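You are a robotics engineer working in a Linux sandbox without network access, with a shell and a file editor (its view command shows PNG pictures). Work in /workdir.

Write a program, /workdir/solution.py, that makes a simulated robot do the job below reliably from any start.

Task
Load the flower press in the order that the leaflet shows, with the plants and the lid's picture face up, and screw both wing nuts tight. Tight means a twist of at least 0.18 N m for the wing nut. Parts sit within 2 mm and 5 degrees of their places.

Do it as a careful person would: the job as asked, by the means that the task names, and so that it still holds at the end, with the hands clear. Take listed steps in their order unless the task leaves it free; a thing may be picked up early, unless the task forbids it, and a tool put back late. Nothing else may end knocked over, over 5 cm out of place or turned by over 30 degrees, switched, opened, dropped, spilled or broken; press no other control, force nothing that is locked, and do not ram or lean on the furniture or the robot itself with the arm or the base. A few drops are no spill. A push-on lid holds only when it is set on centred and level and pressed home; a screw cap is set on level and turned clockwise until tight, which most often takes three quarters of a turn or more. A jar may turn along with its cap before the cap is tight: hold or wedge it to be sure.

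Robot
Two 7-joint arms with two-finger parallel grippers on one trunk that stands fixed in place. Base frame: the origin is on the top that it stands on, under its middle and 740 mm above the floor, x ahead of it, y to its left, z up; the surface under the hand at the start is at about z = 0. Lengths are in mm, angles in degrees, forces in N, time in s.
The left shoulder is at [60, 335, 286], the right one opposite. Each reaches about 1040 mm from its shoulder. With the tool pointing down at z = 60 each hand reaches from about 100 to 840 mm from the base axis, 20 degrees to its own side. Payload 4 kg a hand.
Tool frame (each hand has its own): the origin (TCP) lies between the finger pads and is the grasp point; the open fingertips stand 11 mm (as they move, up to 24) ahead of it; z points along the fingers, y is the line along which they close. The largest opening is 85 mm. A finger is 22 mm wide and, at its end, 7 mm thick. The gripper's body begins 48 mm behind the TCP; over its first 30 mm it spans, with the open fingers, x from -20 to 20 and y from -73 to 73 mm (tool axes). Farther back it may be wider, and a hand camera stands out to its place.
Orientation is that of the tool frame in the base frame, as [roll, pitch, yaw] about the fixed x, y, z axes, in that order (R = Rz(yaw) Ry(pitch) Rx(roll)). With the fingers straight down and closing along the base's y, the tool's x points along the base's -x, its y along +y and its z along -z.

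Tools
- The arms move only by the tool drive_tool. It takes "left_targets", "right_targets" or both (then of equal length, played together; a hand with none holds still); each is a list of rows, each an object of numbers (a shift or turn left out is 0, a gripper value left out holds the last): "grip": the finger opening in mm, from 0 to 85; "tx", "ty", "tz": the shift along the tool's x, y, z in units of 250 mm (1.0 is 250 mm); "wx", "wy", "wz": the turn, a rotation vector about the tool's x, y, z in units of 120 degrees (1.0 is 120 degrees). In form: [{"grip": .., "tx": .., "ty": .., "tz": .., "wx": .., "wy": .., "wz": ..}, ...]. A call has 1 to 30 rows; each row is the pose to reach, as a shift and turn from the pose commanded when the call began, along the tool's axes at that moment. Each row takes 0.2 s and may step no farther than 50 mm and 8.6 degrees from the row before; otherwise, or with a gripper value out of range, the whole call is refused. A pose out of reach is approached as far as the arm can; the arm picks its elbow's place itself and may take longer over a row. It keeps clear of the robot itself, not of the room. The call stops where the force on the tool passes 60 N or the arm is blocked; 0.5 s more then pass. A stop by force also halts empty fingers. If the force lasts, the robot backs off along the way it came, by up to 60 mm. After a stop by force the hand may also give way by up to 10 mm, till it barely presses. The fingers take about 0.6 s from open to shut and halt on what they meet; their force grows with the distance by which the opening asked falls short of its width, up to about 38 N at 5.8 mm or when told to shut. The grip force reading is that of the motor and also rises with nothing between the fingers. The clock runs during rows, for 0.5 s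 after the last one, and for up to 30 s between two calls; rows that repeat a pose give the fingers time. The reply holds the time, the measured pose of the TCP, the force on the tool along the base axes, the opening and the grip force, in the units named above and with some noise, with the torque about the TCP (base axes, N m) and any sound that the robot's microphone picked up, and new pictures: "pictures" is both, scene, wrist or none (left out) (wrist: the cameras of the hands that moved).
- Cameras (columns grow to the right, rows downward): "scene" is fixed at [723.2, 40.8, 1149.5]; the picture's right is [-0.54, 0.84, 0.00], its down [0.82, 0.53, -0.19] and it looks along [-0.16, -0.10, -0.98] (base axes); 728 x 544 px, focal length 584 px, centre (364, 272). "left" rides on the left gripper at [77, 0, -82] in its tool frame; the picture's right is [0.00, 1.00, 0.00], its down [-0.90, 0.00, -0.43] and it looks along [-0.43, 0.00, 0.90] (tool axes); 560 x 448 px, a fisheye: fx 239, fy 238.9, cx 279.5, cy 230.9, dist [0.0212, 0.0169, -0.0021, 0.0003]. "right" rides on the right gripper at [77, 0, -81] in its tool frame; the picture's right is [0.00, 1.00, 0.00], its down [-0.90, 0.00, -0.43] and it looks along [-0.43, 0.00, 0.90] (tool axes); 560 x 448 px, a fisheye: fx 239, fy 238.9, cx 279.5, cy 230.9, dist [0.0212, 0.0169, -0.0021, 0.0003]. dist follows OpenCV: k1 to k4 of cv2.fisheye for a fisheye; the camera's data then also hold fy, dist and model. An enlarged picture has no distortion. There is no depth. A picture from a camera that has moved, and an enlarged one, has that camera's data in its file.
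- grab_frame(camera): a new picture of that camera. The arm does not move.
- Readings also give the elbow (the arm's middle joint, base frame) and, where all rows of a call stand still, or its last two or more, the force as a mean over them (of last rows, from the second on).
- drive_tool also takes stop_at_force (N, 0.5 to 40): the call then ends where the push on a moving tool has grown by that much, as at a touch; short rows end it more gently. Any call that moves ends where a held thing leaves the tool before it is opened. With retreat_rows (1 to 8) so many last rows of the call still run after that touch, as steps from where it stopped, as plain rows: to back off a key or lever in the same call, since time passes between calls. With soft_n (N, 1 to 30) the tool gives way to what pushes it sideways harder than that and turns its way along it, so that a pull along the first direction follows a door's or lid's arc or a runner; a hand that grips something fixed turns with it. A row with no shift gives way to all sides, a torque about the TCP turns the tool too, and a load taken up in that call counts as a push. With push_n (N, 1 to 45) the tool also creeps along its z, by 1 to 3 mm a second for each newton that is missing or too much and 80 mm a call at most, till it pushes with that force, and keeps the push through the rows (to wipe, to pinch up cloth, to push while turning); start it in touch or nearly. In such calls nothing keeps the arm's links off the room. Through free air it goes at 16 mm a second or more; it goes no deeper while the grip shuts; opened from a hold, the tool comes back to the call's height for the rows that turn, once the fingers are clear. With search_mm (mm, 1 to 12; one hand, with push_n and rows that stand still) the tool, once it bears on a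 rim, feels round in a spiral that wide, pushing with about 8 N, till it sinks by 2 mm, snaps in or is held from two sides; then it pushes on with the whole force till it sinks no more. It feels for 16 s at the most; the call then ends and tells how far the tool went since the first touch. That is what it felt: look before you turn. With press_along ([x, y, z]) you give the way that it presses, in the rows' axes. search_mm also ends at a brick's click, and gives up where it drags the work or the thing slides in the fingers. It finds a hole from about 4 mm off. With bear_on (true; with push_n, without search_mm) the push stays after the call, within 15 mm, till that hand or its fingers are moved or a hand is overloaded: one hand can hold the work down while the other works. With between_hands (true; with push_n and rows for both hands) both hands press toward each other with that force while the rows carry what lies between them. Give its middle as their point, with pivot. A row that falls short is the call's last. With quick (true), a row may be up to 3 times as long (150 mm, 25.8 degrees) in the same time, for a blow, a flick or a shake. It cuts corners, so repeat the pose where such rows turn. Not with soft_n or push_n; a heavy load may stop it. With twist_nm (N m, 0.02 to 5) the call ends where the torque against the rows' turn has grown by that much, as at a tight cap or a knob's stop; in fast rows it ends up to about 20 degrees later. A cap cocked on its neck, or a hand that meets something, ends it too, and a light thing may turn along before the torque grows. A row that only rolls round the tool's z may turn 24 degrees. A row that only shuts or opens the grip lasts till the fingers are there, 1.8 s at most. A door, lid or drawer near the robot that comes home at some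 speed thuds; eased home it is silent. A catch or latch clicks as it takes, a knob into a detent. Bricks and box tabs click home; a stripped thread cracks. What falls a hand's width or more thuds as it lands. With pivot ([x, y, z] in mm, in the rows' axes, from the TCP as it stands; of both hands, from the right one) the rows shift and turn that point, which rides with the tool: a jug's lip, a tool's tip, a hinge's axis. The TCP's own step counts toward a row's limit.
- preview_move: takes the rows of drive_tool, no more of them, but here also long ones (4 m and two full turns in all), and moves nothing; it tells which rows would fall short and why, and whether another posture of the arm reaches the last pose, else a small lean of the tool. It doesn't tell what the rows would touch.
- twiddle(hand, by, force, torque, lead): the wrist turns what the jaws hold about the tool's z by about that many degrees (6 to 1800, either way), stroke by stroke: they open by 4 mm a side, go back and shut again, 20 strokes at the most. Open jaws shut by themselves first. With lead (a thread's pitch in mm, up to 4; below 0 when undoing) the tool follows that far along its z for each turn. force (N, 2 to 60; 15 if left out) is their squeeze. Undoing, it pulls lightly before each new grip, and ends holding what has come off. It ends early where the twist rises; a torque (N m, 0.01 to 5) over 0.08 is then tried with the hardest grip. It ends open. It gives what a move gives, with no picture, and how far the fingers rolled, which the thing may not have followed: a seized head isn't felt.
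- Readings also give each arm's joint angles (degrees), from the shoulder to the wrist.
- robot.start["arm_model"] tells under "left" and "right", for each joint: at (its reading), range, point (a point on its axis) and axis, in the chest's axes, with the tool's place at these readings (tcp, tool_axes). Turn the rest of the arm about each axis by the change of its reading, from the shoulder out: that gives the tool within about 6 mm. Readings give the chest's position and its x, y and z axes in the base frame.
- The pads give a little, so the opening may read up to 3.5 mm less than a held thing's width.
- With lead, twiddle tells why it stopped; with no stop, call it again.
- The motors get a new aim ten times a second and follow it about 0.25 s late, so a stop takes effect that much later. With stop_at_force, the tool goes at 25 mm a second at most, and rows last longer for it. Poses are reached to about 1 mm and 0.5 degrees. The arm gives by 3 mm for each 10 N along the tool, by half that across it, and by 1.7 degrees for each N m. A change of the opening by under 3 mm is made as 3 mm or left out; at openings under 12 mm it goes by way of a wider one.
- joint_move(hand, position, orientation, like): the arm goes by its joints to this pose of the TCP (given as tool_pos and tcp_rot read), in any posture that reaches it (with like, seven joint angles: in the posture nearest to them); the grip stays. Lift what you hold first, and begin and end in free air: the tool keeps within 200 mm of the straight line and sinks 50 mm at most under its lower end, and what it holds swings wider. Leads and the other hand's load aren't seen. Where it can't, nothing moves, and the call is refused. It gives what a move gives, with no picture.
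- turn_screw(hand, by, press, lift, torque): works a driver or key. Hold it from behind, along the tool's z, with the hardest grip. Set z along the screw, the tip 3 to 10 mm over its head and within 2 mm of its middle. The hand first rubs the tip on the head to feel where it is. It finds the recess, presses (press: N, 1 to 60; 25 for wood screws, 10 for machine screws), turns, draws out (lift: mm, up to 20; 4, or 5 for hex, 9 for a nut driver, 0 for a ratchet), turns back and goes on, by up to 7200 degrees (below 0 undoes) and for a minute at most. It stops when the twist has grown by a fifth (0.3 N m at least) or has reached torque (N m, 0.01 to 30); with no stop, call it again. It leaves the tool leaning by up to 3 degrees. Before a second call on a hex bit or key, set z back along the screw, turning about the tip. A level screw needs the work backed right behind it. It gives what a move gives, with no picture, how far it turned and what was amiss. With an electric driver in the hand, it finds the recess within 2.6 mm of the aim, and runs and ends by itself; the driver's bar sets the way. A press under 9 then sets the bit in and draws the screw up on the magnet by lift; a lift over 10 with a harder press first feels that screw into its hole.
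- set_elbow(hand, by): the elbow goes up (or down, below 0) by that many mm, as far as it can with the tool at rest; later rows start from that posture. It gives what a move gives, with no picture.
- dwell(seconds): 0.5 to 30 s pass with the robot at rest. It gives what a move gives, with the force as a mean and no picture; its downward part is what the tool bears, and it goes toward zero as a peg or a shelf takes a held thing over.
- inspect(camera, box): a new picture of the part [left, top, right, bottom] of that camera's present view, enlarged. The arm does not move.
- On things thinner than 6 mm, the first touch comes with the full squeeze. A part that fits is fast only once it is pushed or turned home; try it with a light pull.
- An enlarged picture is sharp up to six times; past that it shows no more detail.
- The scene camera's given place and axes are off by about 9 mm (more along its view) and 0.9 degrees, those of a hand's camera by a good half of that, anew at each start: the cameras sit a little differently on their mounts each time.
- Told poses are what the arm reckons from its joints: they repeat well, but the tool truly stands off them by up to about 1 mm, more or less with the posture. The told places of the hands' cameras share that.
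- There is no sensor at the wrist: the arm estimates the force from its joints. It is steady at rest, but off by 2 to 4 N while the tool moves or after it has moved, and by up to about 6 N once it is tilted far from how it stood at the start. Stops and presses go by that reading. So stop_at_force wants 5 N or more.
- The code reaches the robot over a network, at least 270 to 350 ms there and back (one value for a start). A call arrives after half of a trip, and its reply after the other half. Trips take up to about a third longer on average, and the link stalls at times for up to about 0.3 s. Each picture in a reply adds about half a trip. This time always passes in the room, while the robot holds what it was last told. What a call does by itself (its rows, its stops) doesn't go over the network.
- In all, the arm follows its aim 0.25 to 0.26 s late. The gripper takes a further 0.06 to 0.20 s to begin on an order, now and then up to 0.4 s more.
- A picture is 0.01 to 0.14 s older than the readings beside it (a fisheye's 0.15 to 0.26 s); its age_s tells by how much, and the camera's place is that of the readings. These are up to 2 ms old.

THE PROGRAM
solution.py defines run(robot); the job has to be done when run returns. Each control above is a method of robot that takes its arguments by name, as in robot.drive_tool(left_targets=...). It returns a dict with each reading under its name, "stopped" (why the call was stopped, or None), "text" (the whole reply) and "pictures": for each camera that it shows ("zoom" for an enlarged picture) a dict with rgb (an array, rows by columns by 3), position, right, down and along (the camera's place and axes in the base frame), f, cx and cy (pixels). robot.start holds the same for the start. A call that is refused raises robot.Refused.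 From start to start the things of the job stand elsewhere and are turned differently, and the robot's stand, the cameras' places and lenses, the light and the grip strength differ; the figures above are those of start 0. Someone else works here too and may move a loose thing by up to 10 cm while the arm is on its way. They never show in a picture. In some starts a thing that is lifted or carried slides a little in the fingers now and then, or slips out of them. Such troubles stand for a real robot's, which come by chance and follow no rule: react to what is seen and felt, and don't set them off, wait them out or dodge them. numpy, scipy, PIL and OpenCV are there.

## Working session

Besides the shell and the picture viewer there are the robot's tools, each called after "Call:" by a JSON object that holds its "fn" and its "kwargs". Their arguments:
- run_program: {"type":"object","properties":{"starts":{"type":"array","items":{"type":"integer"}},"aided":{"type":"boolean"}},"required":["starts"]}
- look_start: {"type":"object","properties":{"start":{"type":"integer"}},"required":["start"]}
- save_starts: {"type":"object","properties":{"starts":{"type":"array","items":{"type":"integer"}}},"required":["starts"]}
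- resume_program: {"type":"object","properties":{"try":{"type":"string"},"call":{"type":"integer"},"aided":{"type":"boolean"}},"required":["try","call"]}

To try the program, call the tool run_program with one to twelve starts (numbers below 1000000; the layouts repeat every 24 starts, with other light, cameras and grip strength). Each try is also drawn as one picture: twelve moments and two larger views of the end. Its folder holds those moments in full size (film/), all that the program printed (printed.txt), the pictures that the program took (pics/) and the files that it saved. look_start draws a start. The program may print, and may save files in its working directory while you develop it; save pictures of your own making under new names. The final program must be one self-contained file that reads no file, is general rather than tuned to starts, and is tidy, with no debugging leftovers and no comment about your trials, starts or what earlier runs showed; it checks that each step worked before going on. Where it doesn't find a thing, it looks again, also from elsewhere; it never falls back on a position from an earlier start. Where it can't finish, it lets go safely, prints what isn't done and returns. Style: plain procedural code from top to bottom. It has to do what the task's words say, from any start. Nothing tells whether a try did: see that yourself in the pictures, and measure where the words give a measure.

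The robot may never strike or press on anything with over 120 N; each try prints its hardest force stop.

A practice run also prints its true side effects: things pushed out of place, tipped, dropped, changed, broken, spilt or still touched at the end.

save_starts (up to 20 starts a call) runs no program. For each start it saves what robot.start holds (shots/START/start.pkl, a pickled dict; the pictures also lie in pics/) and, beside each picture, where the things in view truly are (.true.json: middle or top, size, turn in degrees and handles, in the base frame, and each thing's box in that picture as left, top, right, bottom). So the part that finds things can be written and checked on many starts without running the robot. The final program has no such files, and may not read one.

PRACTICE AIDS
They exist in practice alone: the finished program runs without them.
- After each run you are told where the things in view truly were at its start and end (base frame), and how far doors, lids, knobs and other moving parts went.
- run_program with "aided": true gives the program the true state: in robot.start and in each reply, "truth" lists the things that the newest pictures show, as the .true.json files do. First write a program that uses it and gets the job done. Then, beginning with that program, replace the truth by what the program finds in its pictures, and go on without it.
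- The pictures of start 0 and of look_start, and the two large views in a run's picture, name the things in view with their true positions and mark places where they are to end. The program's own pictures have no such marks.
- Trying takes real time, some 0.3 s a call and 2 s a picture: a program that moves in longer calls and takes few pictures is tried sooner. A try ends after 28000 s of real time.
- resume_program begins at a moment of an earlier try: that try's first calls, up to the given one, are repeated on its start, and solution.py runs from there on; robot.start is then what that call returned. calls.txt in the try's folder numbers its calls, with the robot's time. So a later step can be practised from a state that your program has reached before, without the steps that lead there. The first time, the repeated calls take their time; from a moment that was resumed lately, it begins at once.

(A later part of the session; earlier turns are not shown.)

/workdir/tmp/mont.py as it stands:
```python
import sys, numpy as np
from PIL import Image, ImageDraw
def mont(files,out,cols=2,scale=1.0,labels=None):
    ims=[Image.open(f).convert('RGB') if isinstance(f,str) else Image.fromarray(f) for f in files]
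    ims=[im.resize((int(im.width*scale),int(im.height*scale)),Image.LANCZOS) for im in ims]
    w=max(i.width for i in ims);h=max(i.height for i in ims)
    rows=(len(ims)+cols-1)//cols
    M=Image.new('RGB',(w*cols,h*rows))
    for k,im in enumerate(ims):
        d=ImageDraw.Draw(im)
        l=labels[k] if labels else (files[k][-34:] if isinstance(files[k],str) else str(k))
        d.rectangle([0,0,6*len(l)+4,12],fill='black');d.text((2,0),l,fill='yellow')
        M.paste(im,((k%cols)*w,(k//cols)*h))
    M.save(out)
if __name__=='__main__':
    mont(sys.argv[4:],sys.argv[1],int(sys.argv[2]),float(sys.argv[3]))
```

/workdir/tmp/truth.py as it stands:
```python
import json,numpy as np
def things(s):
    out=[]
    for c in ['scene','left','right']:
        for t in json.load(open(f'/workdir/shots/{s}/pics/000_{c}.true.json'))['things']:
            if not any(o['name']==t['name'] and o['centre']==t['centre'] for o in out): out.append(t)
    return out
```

```bash
cd /workdir; head -8 runs/006_start0/printed.txt; ls runs/006_start0; cat > tmp/lg.py <<'E'
import pickle,sys,numpy as np
sys.path.insert(0,'/workdir/tmp')
from mont import mont
def load(run): return pickle.load(open(f'/workdir/runs/{run}/log.pkl','rb'))
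E
python3 - <<'E'
import sys; sys.path.insert(0,'tmp')
from lg import *
L=load('006_start0')
for i,l in enumerate(L): print(i,l[0],np.round(l[2]['position'],2),round(l[2]['f']),end=' | ')
idx=[1,2,3,5,6,13,14,15,18]
mont([L[i][2]['rgb'] for i in idx],'tmp/m.png',3,1,[str(i) for i in idx])
E
```

```text
left [420. 400. 200.] err [ 0.4 -0.9  0.9] [-0.   0.   0.1] F [0.6, 1.0, 2.9] w 85.3 0.0 None 2.9
right [468. -55. 130.] err [-0.1 -0.1 -0.2] [-0.13  0.27 -0.1 ] F [0.1, -0.1, -0.1] w 85.3 0.0 None 5.3
[468.0, -55.5, 130.3] [-179.9, -0.1, 116.1] [13.5, 39.9, -33.3, 91.2, 24.8, 56.6, 61.5] [0.5, -0.6, -0.2]
[468.0, -55.5, 130.3] [-179.9, -0.1, 116.1] [13.5, 39.9, -33.3, 91.2, 24.8, 56.6, 61.5] [0.4, -0.6, -0.3]
[468.0, -55.4, 130.3] [-179.9, -0.1, 116.1] [13.5, 39.9, -33.3, 91.2, 24.8, 56.6, 61.5] [0.4, -0.6, -0.3]
[468.0, -55.5, 130.3] [-179.9, -0.1, 116.1] [13.5, 39.9, -33.3, 91.2, 24.8, 56.6, 61.5] [0.4, -0.6, -0.3]
dict_keys(['stopped', 'text', 'taken', 'truth', 'pictures'])
taken
calls.txt
film
film.png
log.pkl
pics
printed.txt
solution.py
0  [434.1  13.6 212.3] 239 | 1 base [434.3  13.9 182.2] 239 | 2 bolt0 [434.3  13.9 182.3] 1034 | 3 bolt1 [434.3  13.9 182.2] 1114 | 4 base [537.3 -21.6 182.1] 239 | 5 bolt0 [537.3 -21.5 182. ] 1028 | 6 bolt1 [537.3 -21.6 182.1] 1042 | 7 base [ 501.8 -125.2  181.6] 239 | 8 bolt0 [ 501.8 -125.2  181.7] 1109 | 9 bolt1 [ 501.8 -125.2  181.7] 1038 | 10 base [ 501.8 -124.5  281.6] 239 | 11 bolt0 [ 501.7 -124.5  281.5] 1272 | 12 bolt1 [ 501.7 -124.5  281.6] 1046 | 13 base [483.2 -87.1 227. ] 239 | 14 bolt0 [483.2 -87.2 227. ] 959 | 15 bolt1 [483.2 -87.2 227.1] 1224 | 16 base [452.9 -23.8 227.1] 239 | 17 bolt0 [452.9 -23.9 227.1] 1221 | 18 bolt1 [452.9 -23.9 227.1] 962 | 19 base [391.2 -49.5 201.7] 239 | 20 bolt0 [391.1 -49.5 201.6] 1034 |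 21 bolt1 [391.1 -49.5 201.6] 1109 | 
```

View /workdir/tmp/m.png

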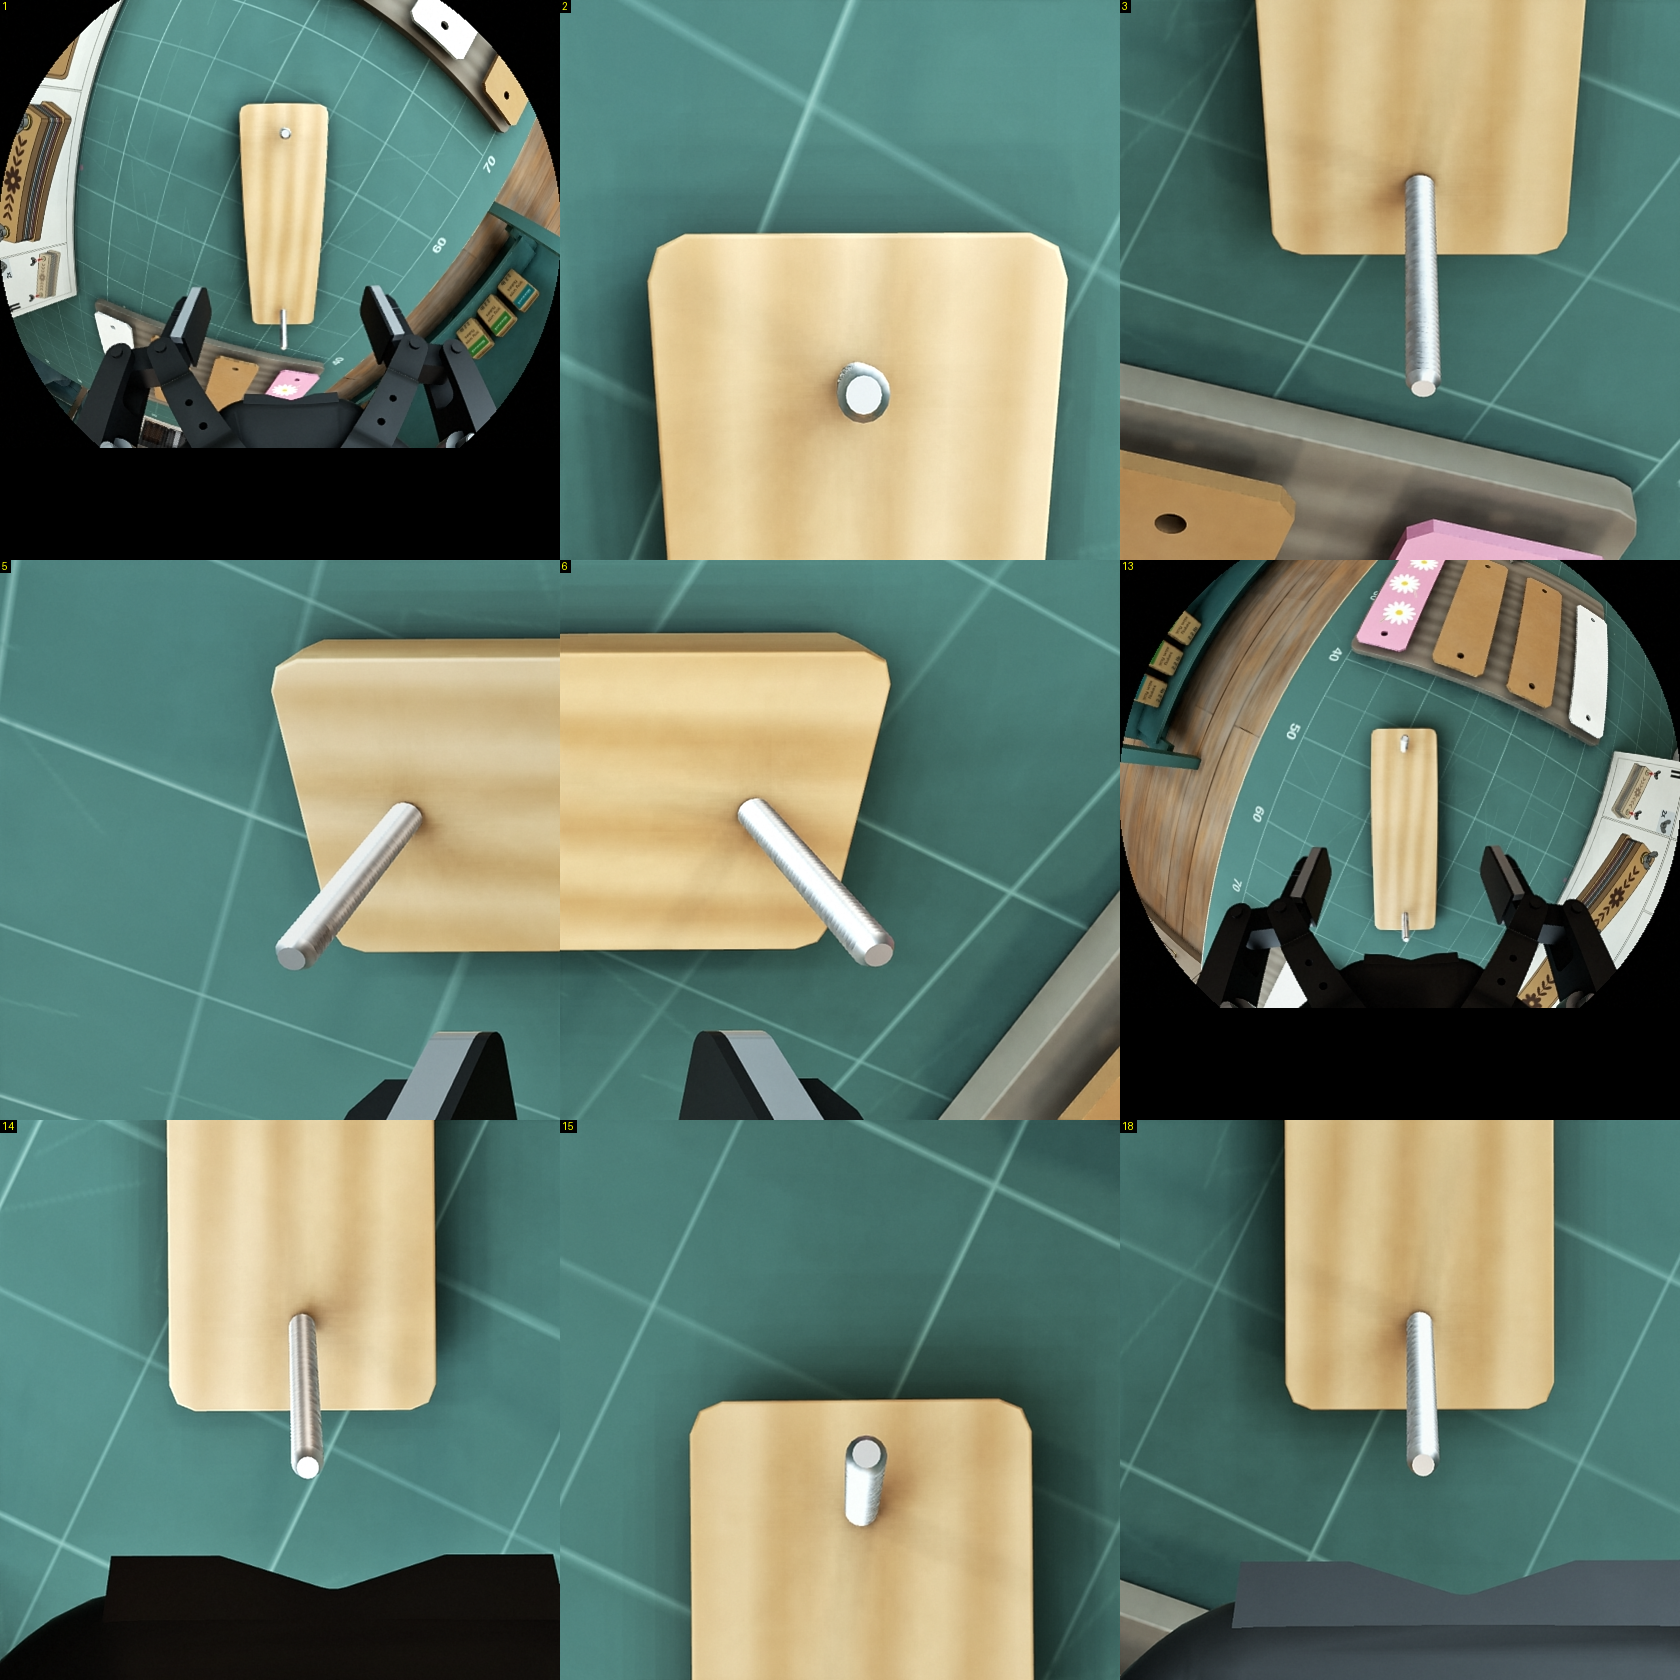

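```bash
cd /workdir; cat > tmp/v0.py <<'E'
import numpy as np, cv2
from scipy.spatial.transform import Rotation as Rot
from scipy.optimize import least_squares
def rv(v): return Rot.from_rotvec(v,degrees=True).as_matrix()
def view_of(pic):
    A=Rot.from_matrix(np.column_stack([pic['right'],pic['down'],pic['along']])).as_matrix()
    return dict(rgb=np.asarray(pic['rgb'],np.float32),A=A,at=np.array(pic['position'],float),f=np.array([pic['f'],pic.get('fy',pic['f'])]),c=np.array([pic['cx'],pic['cy']]),dist=pic.get('dist'))
def campose(v,m):
    return v['at']+v['A']@m[:3], v['A']@rv(m[3:])
def project(v,P,m):
    p,A=campose(v,m); q=(P-p)@A
    if v['dist'] is None: xy=q[...,:2]/np.maximum(q[...,2:],1e-3)
    else:
        r=np.hypot(q[...,0],q[...,1])+1e-9; t=np.arctan2(r,q[...,2]); k=v['dist']; t2=t*t
        xy=q[...,:2]*(t*(1+t2*(k[0]+t2*(k[1]+t2*(k[2]+t2*k[3]))))/r)[...,None]
    return xy*v['f']+v['c']
def sample(img,uv):
    return cv2.remap(img,uv[...,0].astype(np.float32),uv[...,1].astype(np.float32),cv2.INTER_LINEAR)
def edges(v,P,T,m,reach):
    u=project(v,P,m); t=project(v,P+.1*T,m)-u; t/=np.linalg.norm(t,axis=1,keepdims=True)+1e-12
    n=np.column_stack([t[:,1],-t[:,0]])
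    p,A=campose(v,m); sc=v['f'][0]/np.linalg.norm(P-p,axis=1)
    w=np.maximum(reach*sc,2.5)
    s=np.linspace(-1,1,41)[None]*w[:,None]
    c=u[:,None]+s[...,None]*n[:,None]
    g=sum(sample(v['rgb'],c+.8*n[:,None]+k*t[:,None])-sample(v['rgb'],c-.8*n[:,None]+k*t[:,None]) for k in (-1.5,0,1.5))/3
    g=np.linalg.norm(g,axis=2)
    i=np.argmax(g[:,1:-1],1)+1; r=np.arange(len(P))
    a,b,d=g[r,i-1],g[r,i],g[r,i+1]
    off=s[r,i]+np.clip(.5*(a-d)/np.minimum(a-2*b+d,-1e-6),-1,1)*w/20
    H,W=v['rgb'].shape[:2]
    ok=(b>12)&(b>=a)&(b>=d)&(u[:,0]>w+3)&(u[:,0]<W-w-3)&(u[:,1]>w+3)&(u[:,1]<H-w-3)
    return u+off[:,None]*n,n/sc[:,None],ok
def box_edges(L,W,h,eye,step=3,cut=8):
    P=[];T=[]
    for ax,half,other in ((0,L/2,W/2),(1,W/2,L/2)):
        s=np.arange(-other+cut,other-cut+.1,step)
        for sg in (-1,1):
            p=np.zeros((len(s),3));p[:,ax]=sg*half;p[:,1-ax]=s;p[:,2]=0 if sg*eye[ax]>half else h
            t=np.zeros_like(p);t[:,1-ax]=1
            P.append(p);T.append(t)
    return np.vstack(P),np.vstack(T)
def circle(c,r,n=24):
    a=np.arange(n)*2*np.pi/n
    return np.array(c)+r*np.column_stack([np.cos(a),np.sin(a),0*a]),np.column_stack([-np.sin(a),np.cos(a),0*a])
def draw(v,P,m,img=None,col=(255,0,0)):
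    img=v['rgb'].astype(np.uint8).copy() if img is None else img
    for u in project(v,P,m):
        if np.all(np.abs(u)<2000): cv2.circle(img,(int(round(u[0]*16)),int(round(u[1]*16))),14,col,-1,cv2.LINE_AA,4)
    return img
E
cat > tmp/cal.py <<'E'
import sys; sys.path.insert(0,'tmp')
from lg import *; from v0 import *
L=load('006_start0')
V=[view_of(l[2]) for l in L]
def model(x,eye,bolts):
    R=rv([0,0,x[9]]); c=np.array([x[6],x[7],x[8]])
    e=R.T@(eye-c)
    P,T=box_edges(204,62,1,e); P[:,2]*=x[10]
    P[:,0]*=x[13]/204; P[:,1]*=x[14]/62
    if bolts:
        for s in (-1,1):
            p,t=circle([s*x[11],0,x[12]],x[15]); P=np.vstack([P,p]);T=np.vstack([T,t])
    return P@R.T+c,T@R.T
x=np.array([0,0,0,0,0,0,468,-55,0,116,12,80,60,204,62,2.])
for it,(reach,bolts) in enumerate([(10,0),(6,0),(3,0),(2,0),(2,1),(1,1),(.6,1),(.5,1)]):
    obs=[]
    for v in V:
        eye=campose(v,x[:6])[0]; b=bolts and v['dist'] is None
        P,T=model(x,eye,b); obs.append((v,eye,b)+edges(v,P,T,x[:6],reach))
    def res(y,split=False):
        out=[((project(v,model(y,eye,b)[0],y[:6])-q)*n).sum(1)[ok] for v,eye,b,q,n,ok in obs]
        if split: return out
        return np.concatenate(out+[(y[13:15]-[204,62])*1,(y[[11,12,15]]-[80,60,2])*.01])
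    x=least_squares(res,x,loss='soft_l1',f_scale=.2).x
    print(np.round(x,2))
print([(len(r),round(float(np.median(np.abs(r))),2)) for r in res(x,True)])
idx=[1,2,3,5,14,15]
mont([draw(V[i],model(x,V[i]['at'],1)[0],x[:6]) for i in idx],'tmp/m.png',3,.8,[str(i) for i in idx])
E
python3 tmp/cal.py
```

```text
[-3.2300e+00 -6.9600e+00 -8.1100e+00  2.8000e-01  1.0000e-02  3.2000e-01
  4.6705e+02 -5.4630e+01 -3.3620e+01  1.1590e+02  4.7650e+01  8.0000e+01
  6.0000e+01  2.0403e+02  6.1850e+01  2.0000e+00]
[-3.2900e+00 -6.9600e+00 -8.4300e+00  3.9000e-01  1.0000e-02  3.6000e-01
  4.6695e+02 -5.4460e+01 -3.3160e+01  1.1586e+02  4.6930e+01  8.0000e+01
  6.0000e+01  2.0387e+02  6.1950e+01  2.0000e+00]
[-3.2500e+00 -6.9500e+00 -8.3600e+00  4.0000e-01  0.0000e+00  3.7000e-01
  4.6695e+02 -5.4470e+01 -3.2140e+01  1.1584e+02  4.5900e+01  8.0000e+01
  6.0000e+01  2.0381e+02  6.1940e+01  2.0000e+00]
[-3.2300e+00 -6.9700e+00 -8.3800e+00  4.0000e-01 -0.0000e+00  3.8000e-01
  4.6695e+02 -5.4470e+01 -3.1230e+01  1.1584e+02  4.4980e+01  8.0000e+01
  6.0000e+01  2.0384e+02  6.1950e+01  2.0000e+00]
[-3.6200e+00 -7.0300e+00 -8.2300e+00  3.8000e-01  8.0000e-02  3.4000e-01
  4.6692e+02 -5.4480e+01 -3.0200e+01  1.1591e+02  4.3880e+01  7.9890e+01
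  5.9050e+01  2.0374e+02  6.1920e+01  2.2900e+00]
[-3.3900e+00 -7.1000e+00 -8.3200e+00  3.8000e-01  3.0000e-02  3.6000e-01
  4.6694e+02 -5.4460e+01 -2.9230e+01  1.1586e+02  4.2820e+01  8.0030e+01
  5.8140e+01  2.0394e+02  6.1970e+01  2.4400e+00]
[-3.2300e+00 -7.0700e+00 -8.3800e+00  3.8000e-01 -0.0000e+00  3.7000e-01
  4.6695e+02 -5.4470e+01 -2.8410e+01  1.1584e+02  4.2040e+01  8.0050e+01
  5.7460e+01  2.0395e+02  6.1980e+01  2.5500e+00]
[-3.2100e+00 -7.0300e+00 -8.3400e+00  3.9000e-01 -1.0000e-02  3.7000e-01
  4.6695e+02 -5.4470e+01 -2.6970e+01  1.1584e+02  4.0630e+01  8.0080e+01
  5.6140e+01  2.0389e+02  6.1960e+01  2.6200e+00]
[(158, 0.19), (158, 0.14), (55, 0.29), (67, 0.26), (103, 0.19), (38, 0.4), (40, 0.36), (157, 0.19), (63, 0.28), (54, 0.21), (158, 0.23), (81, 0.39), (71, 0.46), (157, 0.21), (64, 0.29), (56, 0.31), (158, 0.18), (62, 0.26), (64, 0.32), (122, 0.28), (49, 0.14), (35, 0.06)]
```

View /workdir/tmp/m.png

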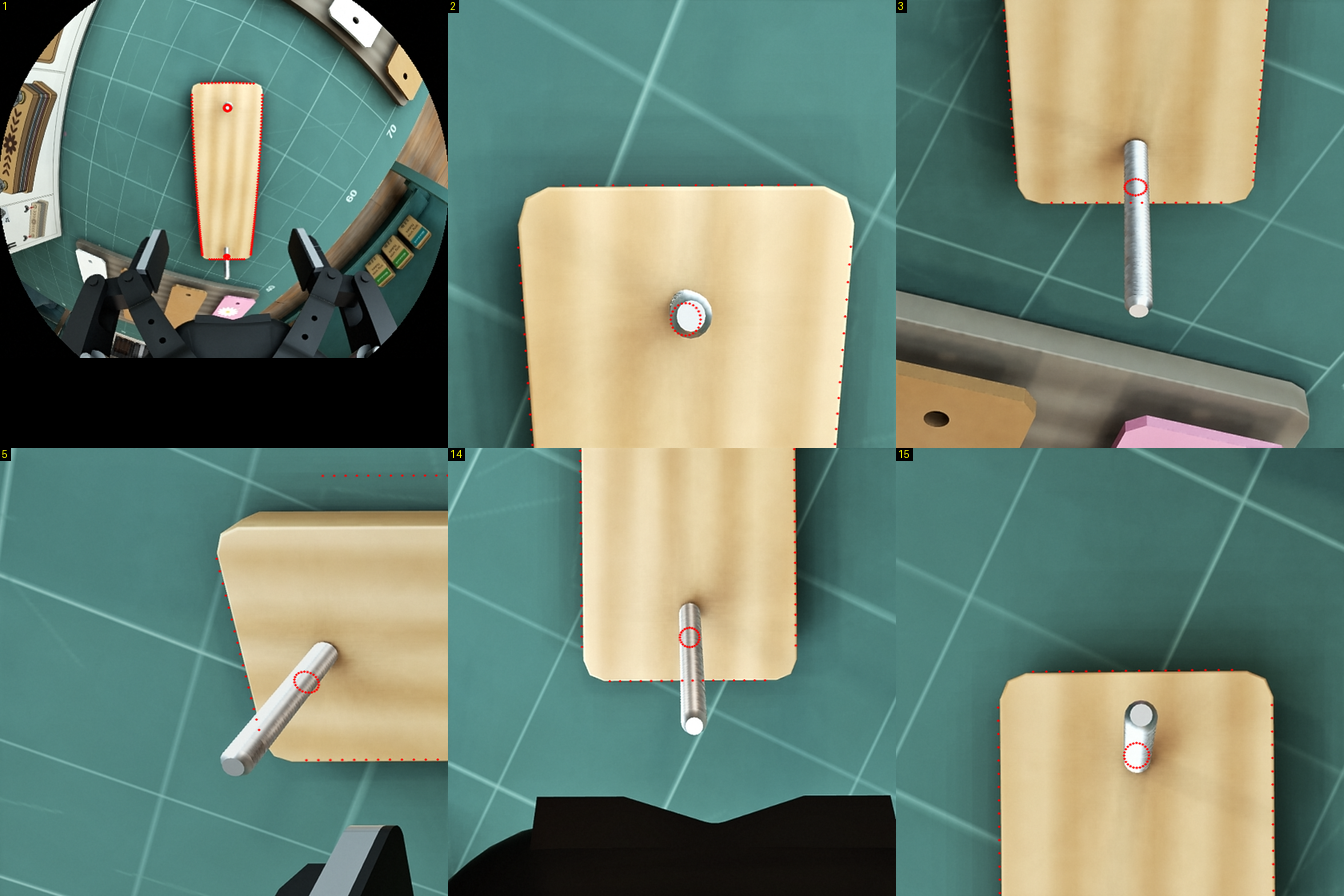

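```bash
cd /workdir; sed -i 's/^x=np.array(\[0,0,0,0,0,0,468,-55,0,116,12,80,60/np.set_printoptions(suppress=True,linewidth=200)\nx=np.array([-3.2,-7,-8.3,.4,0,.4,467,-54.5,1.5,115.9,12,80,60/; s/\[(10,0),(6,0),(3,0),(2,0),(2,1)/[(3,0),(2,0),(1,0),(1.5,1)/' tmp/cal.py; python3 tmp/cal.py
```

```text
[ -3.22  -6.85  -8.52   0.42  -0.01   0.35 466.98 -54.45   4.11 115.86   9.69  80.    60.   203.91  61.95   2.  ]
[ -3.21  -6.88  -8.49   0.42  -0.01   0.36 466.98 -54.45   4.05 115.85   9.71  80.    60.   203.93  61.96   2.  ]
[ -3.22  -6.9   -8.5    0.41  -0.01   0.36 466.97 -54.45   4.01 115.85   9.74  80.    60.   203.94  61.97   2.  ]
[ -3.35  -6.35  -8.31   0.47   0.02   0.35 466.99 -54.47   4.88 115.87   9.58  80.49  58.39 203.09  61.72   1.96]
[ -3.43  -6.71  -8.47   0.45   0.04   0.36 466.97 -54.47   4.18 115.87   9.64  81.36  57.34 203.83  61.94   1.96]
[ -3.57  -6.98  -8.51   0.41   0.07   0.35 466.96 -54.49   3.77 115.89   9.8   81.7   57.03 204.12  62.02   2.  ]
[ -3.63  -7.03  -8.53   0.41   0.08   0.35 466.96 -54.51   3.64 115.89   9.84  81.78  57.   204.21  62.05   2.01]
[(157, 0.24), (158, 0.15), (64, 0.15), (76, 0.17), (157, 0.22), (63, 0.27), (69, 0.34), (157, 0.29), (76, 0.23), (64, 0.12), (158, 0.23), (88, 0.4), (77, 0.42), (157, 0.24), (75, 0.22), (69, 0.31), (158, 0.2), (68, 0.15), (78, 0.25), (151, 0.35), (70, 0.1), (47, 0.08)]
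```

View /workdir/tmp/m.png

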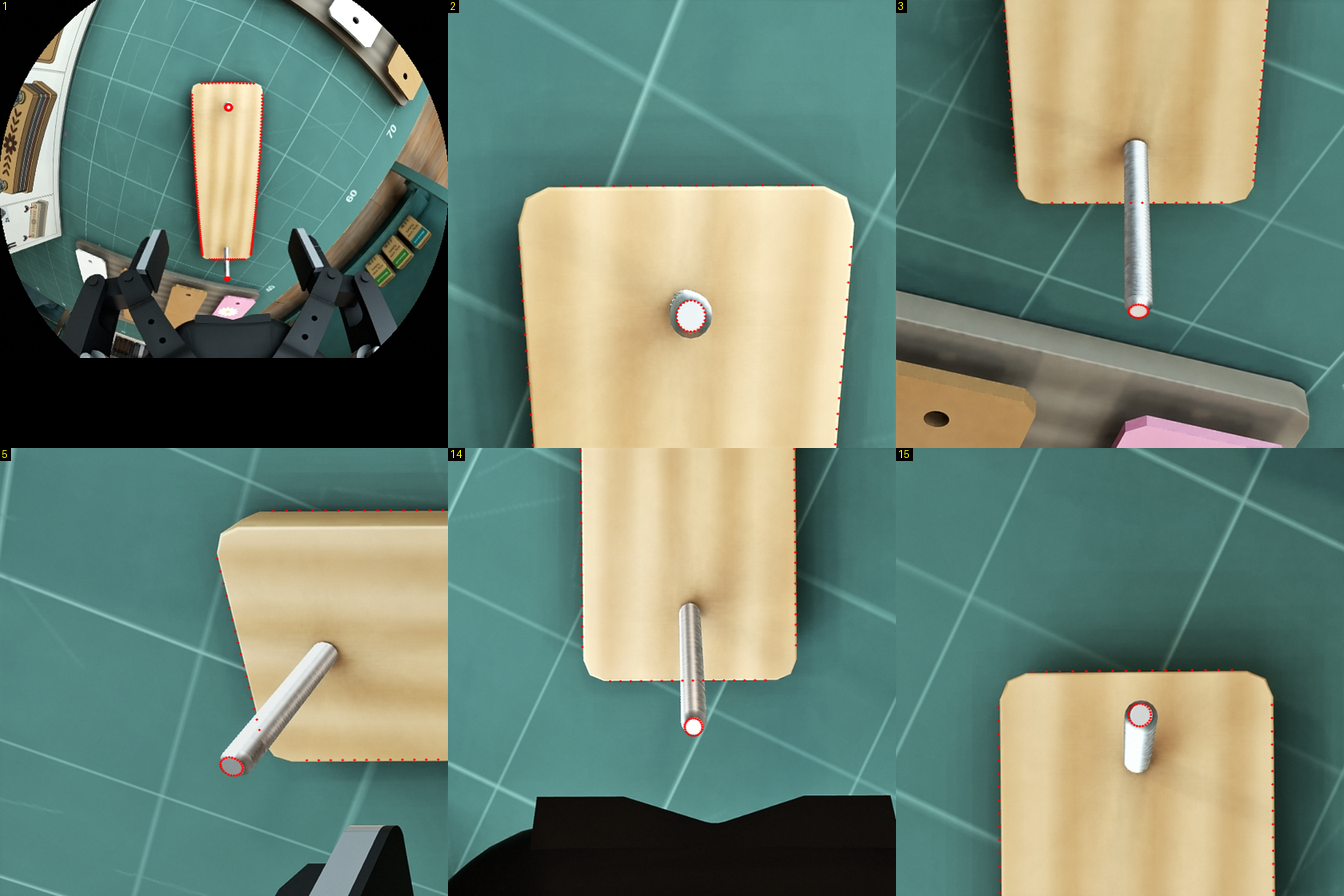

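```bash
cd /workdir; mkdir -p parts; cat > parts/10_head.py <<'E'
"""Load a flower press in the leaflet's order and screw both wing nuts tight.

Lengths are in mm and angles in degrees. A pose is a pair (position, rotation matrix).
"""
import cv2
import numpy as np
from scipy import ndimage
from scipy.optimize import least_squares
from scipy.spatial.transform import Rotation

# The parts of the kit.
ORDER = ["card", "daisy", "blotter", "card", "fern", "blotter", "card", "lid"]
PLATE = (196.0, 54.0)
THICK = {"card": 4.0, "daisy": 3.0, "fern": 3.0, "blotter": 3.0, "lid": 12.0, "base": 10.0}
BASE = (204.0, 62.0)
BASE_TOP = 13.0
BOLT_X, BOLT_TOP = 82.0, 60.0
HOLE_R = 3.75
BOARD_TOP, BLOCK_TOP = 9.0, 18.0

# The hands.
HANDS = ("left", "right")
SIDE = {"left": 1.0, "right": -1.0}
OTHER = {"left": "right", "right": "left"}
X, Y, Z = np.eye(3)

# What the program knows while it runs.
state = {}

E
cat > parts/20_geom.py <<'E'

# ---------------------------------------------------------------- geometry

def turn(vector):
    return Rotation.from_rotvec(vector, degrees=True).as_matrix()


def turn_of(matrix):
    return Rotation.from_matrix(matrix).as_rotvec(degrees=True)


def unit(vector):
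    return vector / (np.linalg.norm(vector, axis=-1, keepdims=True) + 1e-12)


def wrap(angle, period=360.0):
    return (angle + period / 2) % period - period / 2


def heading(vector):
    return float(np.degrees(np.arctan2(vector[1], vector[0])))


def lean(vector):
    """The angle between a direction and straight up."""
    return float(np.degrees(np.arccos(np.clip(unit(vector)[2], -1, 1))))


def at_height(point, z):
    return np.array([point[0], point[1], z], float)


def flat_gap(a, b):
    return float(np.hypot(a[0] - b[0], a[1] - b[1]))


def down(yaw):
    """The tool pointing down, with its camera on the side that yaw points to."""
    return turn(yaw * Z) @ turn(180 * X)


def place(pose, points):
    return np.asarray(points) @ pose[1].T + pose[0]


def local(pose, points):
    return (np.asarray(points) - pose[0]) @ pose[1]


def compose(a, b):
    return place(a, b[0]), a[1] @ b[1]


def invert(pose):
    return -pose[0] @ pose[1], pose[1].T


def nudge(pose, step):
    """The pose shifted along and turned about the base axes, by six numbers."""
    return pose[0] + step[:3], turn(step[3:6]) @ pose[1]

E
cat > parts/40_cam.py <<'E'

# ---------------------------------------------------------------- pictures

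def make_view(picture, hand):
    axes = np.column_stack([picture["right"], picture["down"], picture["along"]])
    return {"hand": hand, "rgb": np.asarray(picture["rgb"], np.float32),
            "told": (np.array(picture["position"], float), Rotation.from_matrix(axes).as_matrix()),
            "f": np.array([picture["f"], picture.get("fy", picture["f"])]),
            "c": np.array([picture["cx"], picture["cy"]]), "dist": picture.get("dist")}


def camera_pose(view, mount=None):
    """Where the camera was, with the error of its mount taken out."""
    mount = state["mount"][view["hand"]] if mount is None else mount
    return compose(view["told"], (mount[:3], turn(mount[3:])))


def project(view, points, mount=None):
    q = local(camera_pose(view, mount), points)
    if view["dist"] is None:
        return q[..., :2] / np.maximum(q[..., 2:], 1e-3) * view["f"] + view["c"]
    radius = np.hypot(q[..., 0], q[..., 1]) + 1e-9
    angle = np.arctan2(radius, q[..., 2])
    bent = angle * np.polyval([*view["dist"][::-1], 1.0], angle ** 2)
    return q[..., :2] * (bent / radius)[..., None] * view["f"] + view["c"]


def sample(image, pixels):
    pixels = np.clip(pixels, -10, 4000).astype(np.float32)
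    return cv2.remap(image, pixels[..., 0], pixels[..., 1], cv2.INTER_LINEAR)


def in_picture(view, pixels, margin=2.0):
    height, width = view["rgb"].shape[:2]
    inside = ((pixels[..., 0] > margin) & (pixels[..., 0] < width - 1 - margin)
              & (pixels[..., 1] > margin) & (pixels[..., 1] < height - 1 - margin))
    if view["dist"] is not None:
        inside &= np.linalg.norm(pixels - view["c"], axis=-1) < 0.485 * width - margin
    return inside


def plane_view(view, pose, size, scale):
    """The picture laid on the x-y plane of a pose; rows run along x and columns along y."""
    x = (np.arange(int(size[0] * scale) + 1)) / scale - size[0] / 2
    y = (np.arange(int(size[1] * scale) + 1)) / scale - size[1] / 2
    grid = np.stack(np.broadcast_arrays(x[:, None], y[None, :], 0.0), axis=-1)
    points = place(pose, grid)
    pixels = project(view, points)
    return sample(view["rgb"], pixels), in_picture(view, pixels), points


def is_mat(rgb):
    """The green of the cutting mat."""
    red, green, blue = rgb[..., 0], rgb[..., 1], rgb[..., 2]
    return (green > 1.1 * red + 4) & (green > 0.94 * blue)

E
cat > parts/50_plates.py <<'E'

# ---------------------------------------------------------------- finding the plates

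def outline_scores(image, seen, size):
    """For each pixel of a 2 mm grid: how well a bright upright rectangle of that size fits there."""
    length, width = int(round(size[0] / 4)), int(round(size[1] / 4))
    sides = []
    for axis, half, span in ((0, length, 2 * width - 5), (1, width, 2 * length - 7)):
        step = np.roll(image, -1, axis) - np.roll(image, 1, axis)
        known = np.roll(seen, -2, axis) & np.roll(seen, 2, axis)
        window = (span, 1) if axis == 0 else (1, span)
        slack = np.ones((3, 1) if axis == 0 else (1, 3), np.uint8)
        for sign in (1, -1):
            edge = np.where(known, np.clip(-sign * step / 0.2, 0, 1), 0.3).astype(np.float32)
            edge = cv2.dilate(cv2.blur(edge, window), slack)
            sides.append(np.roll(edge, -sign * half, axis))
    sides = np.array(sides)
    return 0.6 * sides.mean(axis=0) + 0.4 * sides.min(axis=0)


def rectangles(view, centre, reach, z, size):
    """Poses at which rectangles of that size seem to lie near a place, the best first."""
    side = 2 * reach + size[0] + 20
    rgb, seen, points = plane_view(view, (at_height(centre, z), np.eye(3)), (side, side), 0.5)
    mat = cv2.blur(is_mat(rgb).astype(np.float32), (2, 2))
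    bright = np.log(np.maximum(rgb[..., 0], rgb[..., 2]) + 20) - 0.4 * mat
    stack = np.dstack([bright, seen, mat]).astype(np.float32)
    middle = (len(stack) - 1) / 2
    found = []
    for yaw in np.arange(0, 180, 2.0):
        warp = cv2.getRotationMatrix2D((middle, middle), -yaw, 1)
        turned = cv2.warpAffine(stack, warp, stack.shape[:2])
        score = outline_scores(turned[..., 0], turned[..., 1] > 0.9, size)
        inner = cv2.blur(turned[..., 1:], (int(size[1] / 2) - 4, int(size[0] / 2) - 4))
        score = cv2.blur(score, (3, 3)) * (inner[..., 0] > 0.8) * (inner[..., 1] < 0.3)
        for row, column in zip(*np.nonzero((score > 0.5) & (score == cv2.dilate(score, np.ones((9, 9)))))):
            offset = turn(yaw * Z) @ [2 * (row - middle), 2 * (column - middle), 0]
            if np.hypot(*offset[:2]) < reach:
                found.append((score[row, column], at_height(centre, z) + offset, yaw))
    poses = []
    for score, position, yaw in sorted(found, key=lambda item: -item[0]):
        if all(flat_gap(position, other[0]) > 35 for other in poses):
            poses.append((position, turn(yaw * Z), score))
    return poses


def plate_look(view, pose):
    """The colour of a plate's face, how much of its middle is patterned, and how dark its holes are."""
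    rgb, seen, _ = plane_view(view, pose, (184, 44), 1.0)
    if seen.mean() < 0.5:
        return None
    colour = np.median(rgb[seen], axis=0)
    middle = rgb[32:-32, 7:-7][seen[32:-32, 7:-7]]
    pattern = np.mean(np.abs(middle - colour).max(axis=1) > 0.22 * colour.max())
    grey = cv2.blur(rgb.mean(axis=2), (3, 3))
    holes = [grey[rows, 15:-15].min() / np.median(grey[rows]) for rows in (slice(3, 18), slice(-18, -3))]
    return colour, float(pattern), holes

E
cat > tmp/dev.py <<'E'
import glob,sys,json,pickle,os
sys.path.insert(0,'/workdir/tmp')
from mont import mont
from truth import things
from PIL import Image
import numpy as np
np.set_printoptions(suppress=True,linewidth=200,precision=2)
src=''.join(open(f).read() for f in sorted(glob.glob('/workdir/parts/*.py')))
open('/workdir/tmp/_all.py','w').write(src)
exec(compile(src,'/workdir/tmp/_all.py','exec'))
state['mount']={h:np.zeros(6) for h in ('left','right','scene')}
def loadpic(path,hand):
    d=json.load(open(path[:-4]+'.json')); d['rgb']=np.array(Image.open(path).convert('RGB'))
    return make_view(d,hand)
def dots(v,P,img=None,col=(255,0,0),r=.9):
    img=v['rgb'].astype(np.uint8).copy() if img is None else img
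    for u in project(v,np.atleast_2d(P)):
        if np.all(np.abs(u)<2000): cv2.circle(img,(int(round(u[0]*16)),int(round(u[1]*16))),int(16*r),col,-1,cv2.LINE_AA,4)
    return img
E
cat > tmp/t1.py <<'E'
from dev import *
import time
for s in [0,2,3,9,20,21,22,23]:
  T=things(s)
  for h in HANDS:
    v=loadpic(f'shots/{s}/pics/000_{h}.png',h); t0=time.time()
    R=rectangles(v,np.array([450,SIDE[h]*200,0]),330,21,PLATE)
    print(s,h,round(time.time()-t0,1))
    for p,M,sc in R:
        t=min(T,key=lambda t:flat_gap(t['centre'],p)); lk=plate_look(v,(p,M))
        print('   %.2f %-12s %3d %3d'%(sc,t['name'][-12:],flat_gap(t['centre'],p),wrap(heading(M[:,0])-t['yaw'],180)),lk and (lk[0].astype(int).tolist(),round(lk[1],2),np.round(lk[2],2).astype(float).round(2).tolist()))
E
python3 tmp/t1.py
```

```text
0 left 0.7
   0.96 r press base   7   0 ([254, 236, 183], 0.0, [0.82, 0.82])
   0.80 rugated card   7  -2 ([254, 217, 156], 0.0, [0.39, 0.5])
   0.79 blotter        8   0 ([255, 255, 254], 0.0, [0.46, 0.63])
   0.50 press lid     16   1 ([254, 253, 215], 0.33, [0.46, 0.31])
0 right 0.7
   1.00 blotter       13   1 ([247, 251, 245], 0.0, [0.13, 0.14])
   1.00 daisy sheet   10   1 ([241, 191, 213], 0.41, [0.19, 0.17])
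   0.99 rugated card  10   0 ([189, 147, 92], 0.0, [0.18, 0.13])
   0.99 r press base   8   0 ([243, 226, 190], 0.0, [0.59, 0.48])
   0.99 rugated card  12   0 ([186, 144, 89], 0.0, [0.08, 0.11])
2 left 0.7
   0.98 blotter        7   0 ([254, 254, 254], 0.0, [0.25, 0.31])
   0.97 r press base  18   0 ([254, 234, 186], 0.0, [0.77, 0.9])
   0.88 rugated card   8   0 ([252, 223, 166], 0.0, [0.26, 0.3])
   0.88 press lid      8   2 ([254, 254, 225], 0.39, [0.05, 0.13])
   0.70 ress leaflet 138   2 ([201, 166, 113], 0.45, [0.79, 0.49])
   0.57 press lid     54   2 ([253, 252, 223], 0.33, [0.45, 0.95])
2 right 0.7
   1.00 daisy sheet   11   0 ([251, 196, 216], 0.25, [0.31, 0.3])
   1.00 blotter       11   0 ([250, 245, 240], 0.0, [0.14, 0.16])
   1.00 rugated card  11   0 ([195, 148, 93], 0.0, [0.18, 0.14])
   1.00 rugated card  11   0 ([199, 152, 96], 0.0, [0.22, 0.23])
   0.97 r press base  15   0 ([245, 221, 187], 0.0, [0.61, 0.64])
3 left 0.6
   0.96 blotter        3   0 ([253, 249, 245], 0.0, [0.13, 0.29])
   0.90 r press base   6  -1 ([234, 206, 160], 0.0, [0.63, 0.44])
   0.89 rugated card   5   0 ([222, 190, 134], 0.0, [0.12, 0.23])
   0.72 press lid      5   5 ([228, 207, 167], 0.4, [0.08, 0.02])
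   0.69 ress leaflet 135   1 ([187, 153, 102], 0.52, [0.75, 0.47])
3 right 0.6
   0.93 blotter        3   0 ([239, 243, 239], 0.0, [0.13, 0.13])
   0.81 daisy sheet    3   0 ([240, 197, 213], 0.03, [0.16, 0.14])
   0.79 rugated card   1   2 ([199, 160, 99], 0.0, [0.06, 0.04])
   0.76 rugated card   1   2 ([201, 164, 102], 0.0, [0.09, 0.09])
   0.66 r press base   4   1 ([223, 205, 171], 0.0, [0.67, 0.66])
9 left 0.6
   0.98 press lid      7  -1 ([241, 221, 183], 0.36, [0.3, 0.39])
   0.95 blotter        4  -1 ([254, 254, 254], 0.0, [0.57, 0.63])
   0.92 r press base   6  -1 ([233, 208, 158], 0.0, [0.82, 0.78])
   0.58 fern sheet    68  -7 ([196, 194, 179], 0.47, [0.5, 0.95])
   0.57 press lid    120   1 ([166, 135, 93], 0.27, [0.56, 0.51])
   0.56 rugated card   2   1 ([223, 193, 137], 0.01, [0.6, 0.08])
9 right 0.6
   1.00 rugated card   6   0 ([193, 155, 100], 0.0, [0.13, 0.17])
   1.00 blotter        6   0 ([237, 234, 232], 0.0, [0.08, 0.17])
   1.00 daisy sheet    6  -2 ([239, 195, 212], 0.02, [0.21, 0.25])
   1.00 rugated card   6   0 ([188, 149, 96], 0.0, [0.06, 0.08])
   0.88 r press base   2   1 ([237, 218, 189], 0.0, [0.4, 0.5])
20 left 0.6
   0.72 blotter        2   0 ([253, 249, 247], 0.0, [0.17, 0.31])
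   0.66 rugated card   7   0 ([215, 177, 121], 0.0, [0.15, 0.19])
   0.60 ress leaflet 129  -2 ([166, 127, 83], 0.57, [0.55, 0.66])
   0.60 press lid     56   2 ([232, 202, 162], 0.35, [0.34, 0.92])
   0.56 fern sheet    21   0 ([164, 206, 212], 0.34, [0.62, 0.62])
   0.52 press lid      8   0 ([241, 213, 171], 0.4, [0.91, 0.05])
20 right 0.6
   0.85 daisy sheet   11   1 ([254, 195, 219], 0.37, [0.41, 0.42])
   0.79 blotter        5   1 ([254, 254, 254], 0.0, [0.27, 0.24])
   0.79 rugated card   9   1 ([204, 149, 92], 0.0, [0.37, 0.29])
   0.79 rugated card   7   1 ([201, 146, 89], 0.0, [0.28, 0.2])
   0.53 r press base   2  -2 ([247, 215, 165], 0.0, [0.76, 0.65])
21 left 0.6
   0.99 blotter        6   1 ([254, 254, 254], 0.0, [0.43, 0.59])
   0.96 rugated card   8   1 ([233, 198, 142], 0.0, [0.4, 0.42])
   0.88 r press base   5  -1 ([253, 230, 184], 0.0, [0.85, 0.7])
   0.87 press lid      8   2 ([247, 221, 178], 0.39, [0.23, 0.21])
21 right 0.6
   1.00 daisy sheet    3   0 ([236, 179, 199], 0.32, [0.32, 0.37])
   1.00 rugated card   3   0 ([193, 146, 93], 0.0, [0.24, 0.18])
   1.00 rugated card   5   0 ([208, 163, 103], 0.0, [0.17, 0.17])
   0.99 blotter        5   0 ([240, 231, 229], 0.0, [0.29, 0.28])
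   0.91 r press base   9   1 ([229, 201, 170], 0.0, [0.7, 0.73])
22 left 0.7
   1.00 blotter        2  -2 ([233, 234, 231], 0.0, [0.26, 0.25])
   1.00 fern sheet     3   0 ([152, 196, 218], 0.26, [0.12, 0.19])
   1.00 rugated card   3   0 ([183, 152, 100], 0.0, [0.29, 0.24])
   0.91 r press base   5  -1 ([210, 181, 129], 0.01, [0.82, 0.88])
   0.80 press lid      2  -2 ([206, 183, 143], 0.4, [0.13, 0.06])
   0.62 ress leaflet 134   0 ([138, 107, 68], 0.54, [0.45, 0.51])
   0.57  sheet board  51   0 ([141, 184, 194], 0.25, [0.67, 0.91])
   0.57 fern sheet    75 -90 ([162, 200, 218], 0.56, [0.79, 0.99])
   0.55 press lid     43   2 ([201, 178, 137], 0.34, [0.37, 0.92])
22 right 0.7
   1.00 daisy sheet    8   0 ([236, 173, 195], 0.47, [0.27, 0.21])
   1.00 rugated card   6   0 ([176, 130, 78], 0.0, [0.12, 0.12])
   1.00 rugated card   6   0 ([171, 126, 75], 0.0, [0.08, 0.11])
   1.00 blotter        6   0 ([238, 237, 230], 0.0, [0.08, 0.09])
   0.95 r press base   9  -1 ([213, 186, 143], 0.0, [0.83, 0.7])
23 left 0.7
   0.82 fern sheet     2   0 ([243, 254, 254], 0.28, [0.04, 0.14])
   0.71 rugated card   4   2 ([254, 204, 129], 0.0, [0.1, 0.08])
   0.69 blotter        2   2 ([254, 254, 254], 0.0, [0.13, 0.18])
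   0.65 press lid      6   2 ([254, 239, 173], 0.36, [0.1, 0.07])
   0.64 ress leaflet 129   1 ([238, 167, 100], 0.45, [0.52, 0.49])
   0.63  sheet board  51   0 ([238, 249, 244], 0.26, [0.62, 0.94])
   0.52 fern sheet    70   2 ([204, 169, 136], 0.12, [0.92, 0.4])
23 right 0.7
   0.92 daisy sheet   10   2 ([228, 171, 184], 0.31, [0.53, 0.47])
   0.87 rugated card   9   0 ([186, 132, 77], 0.0, [0.43, 0.36])
   0.87 rugated card   9   2 ([182, 126, 72], 0.0, [0.32, 0.24])
   0.86 blotter        8   0 ([237, 234, 227], 0.0, [0.36, 0.3])
   0.81 r press base   4   0 ([214, 182, 135], 0.0, [0.79, 0.79])
```

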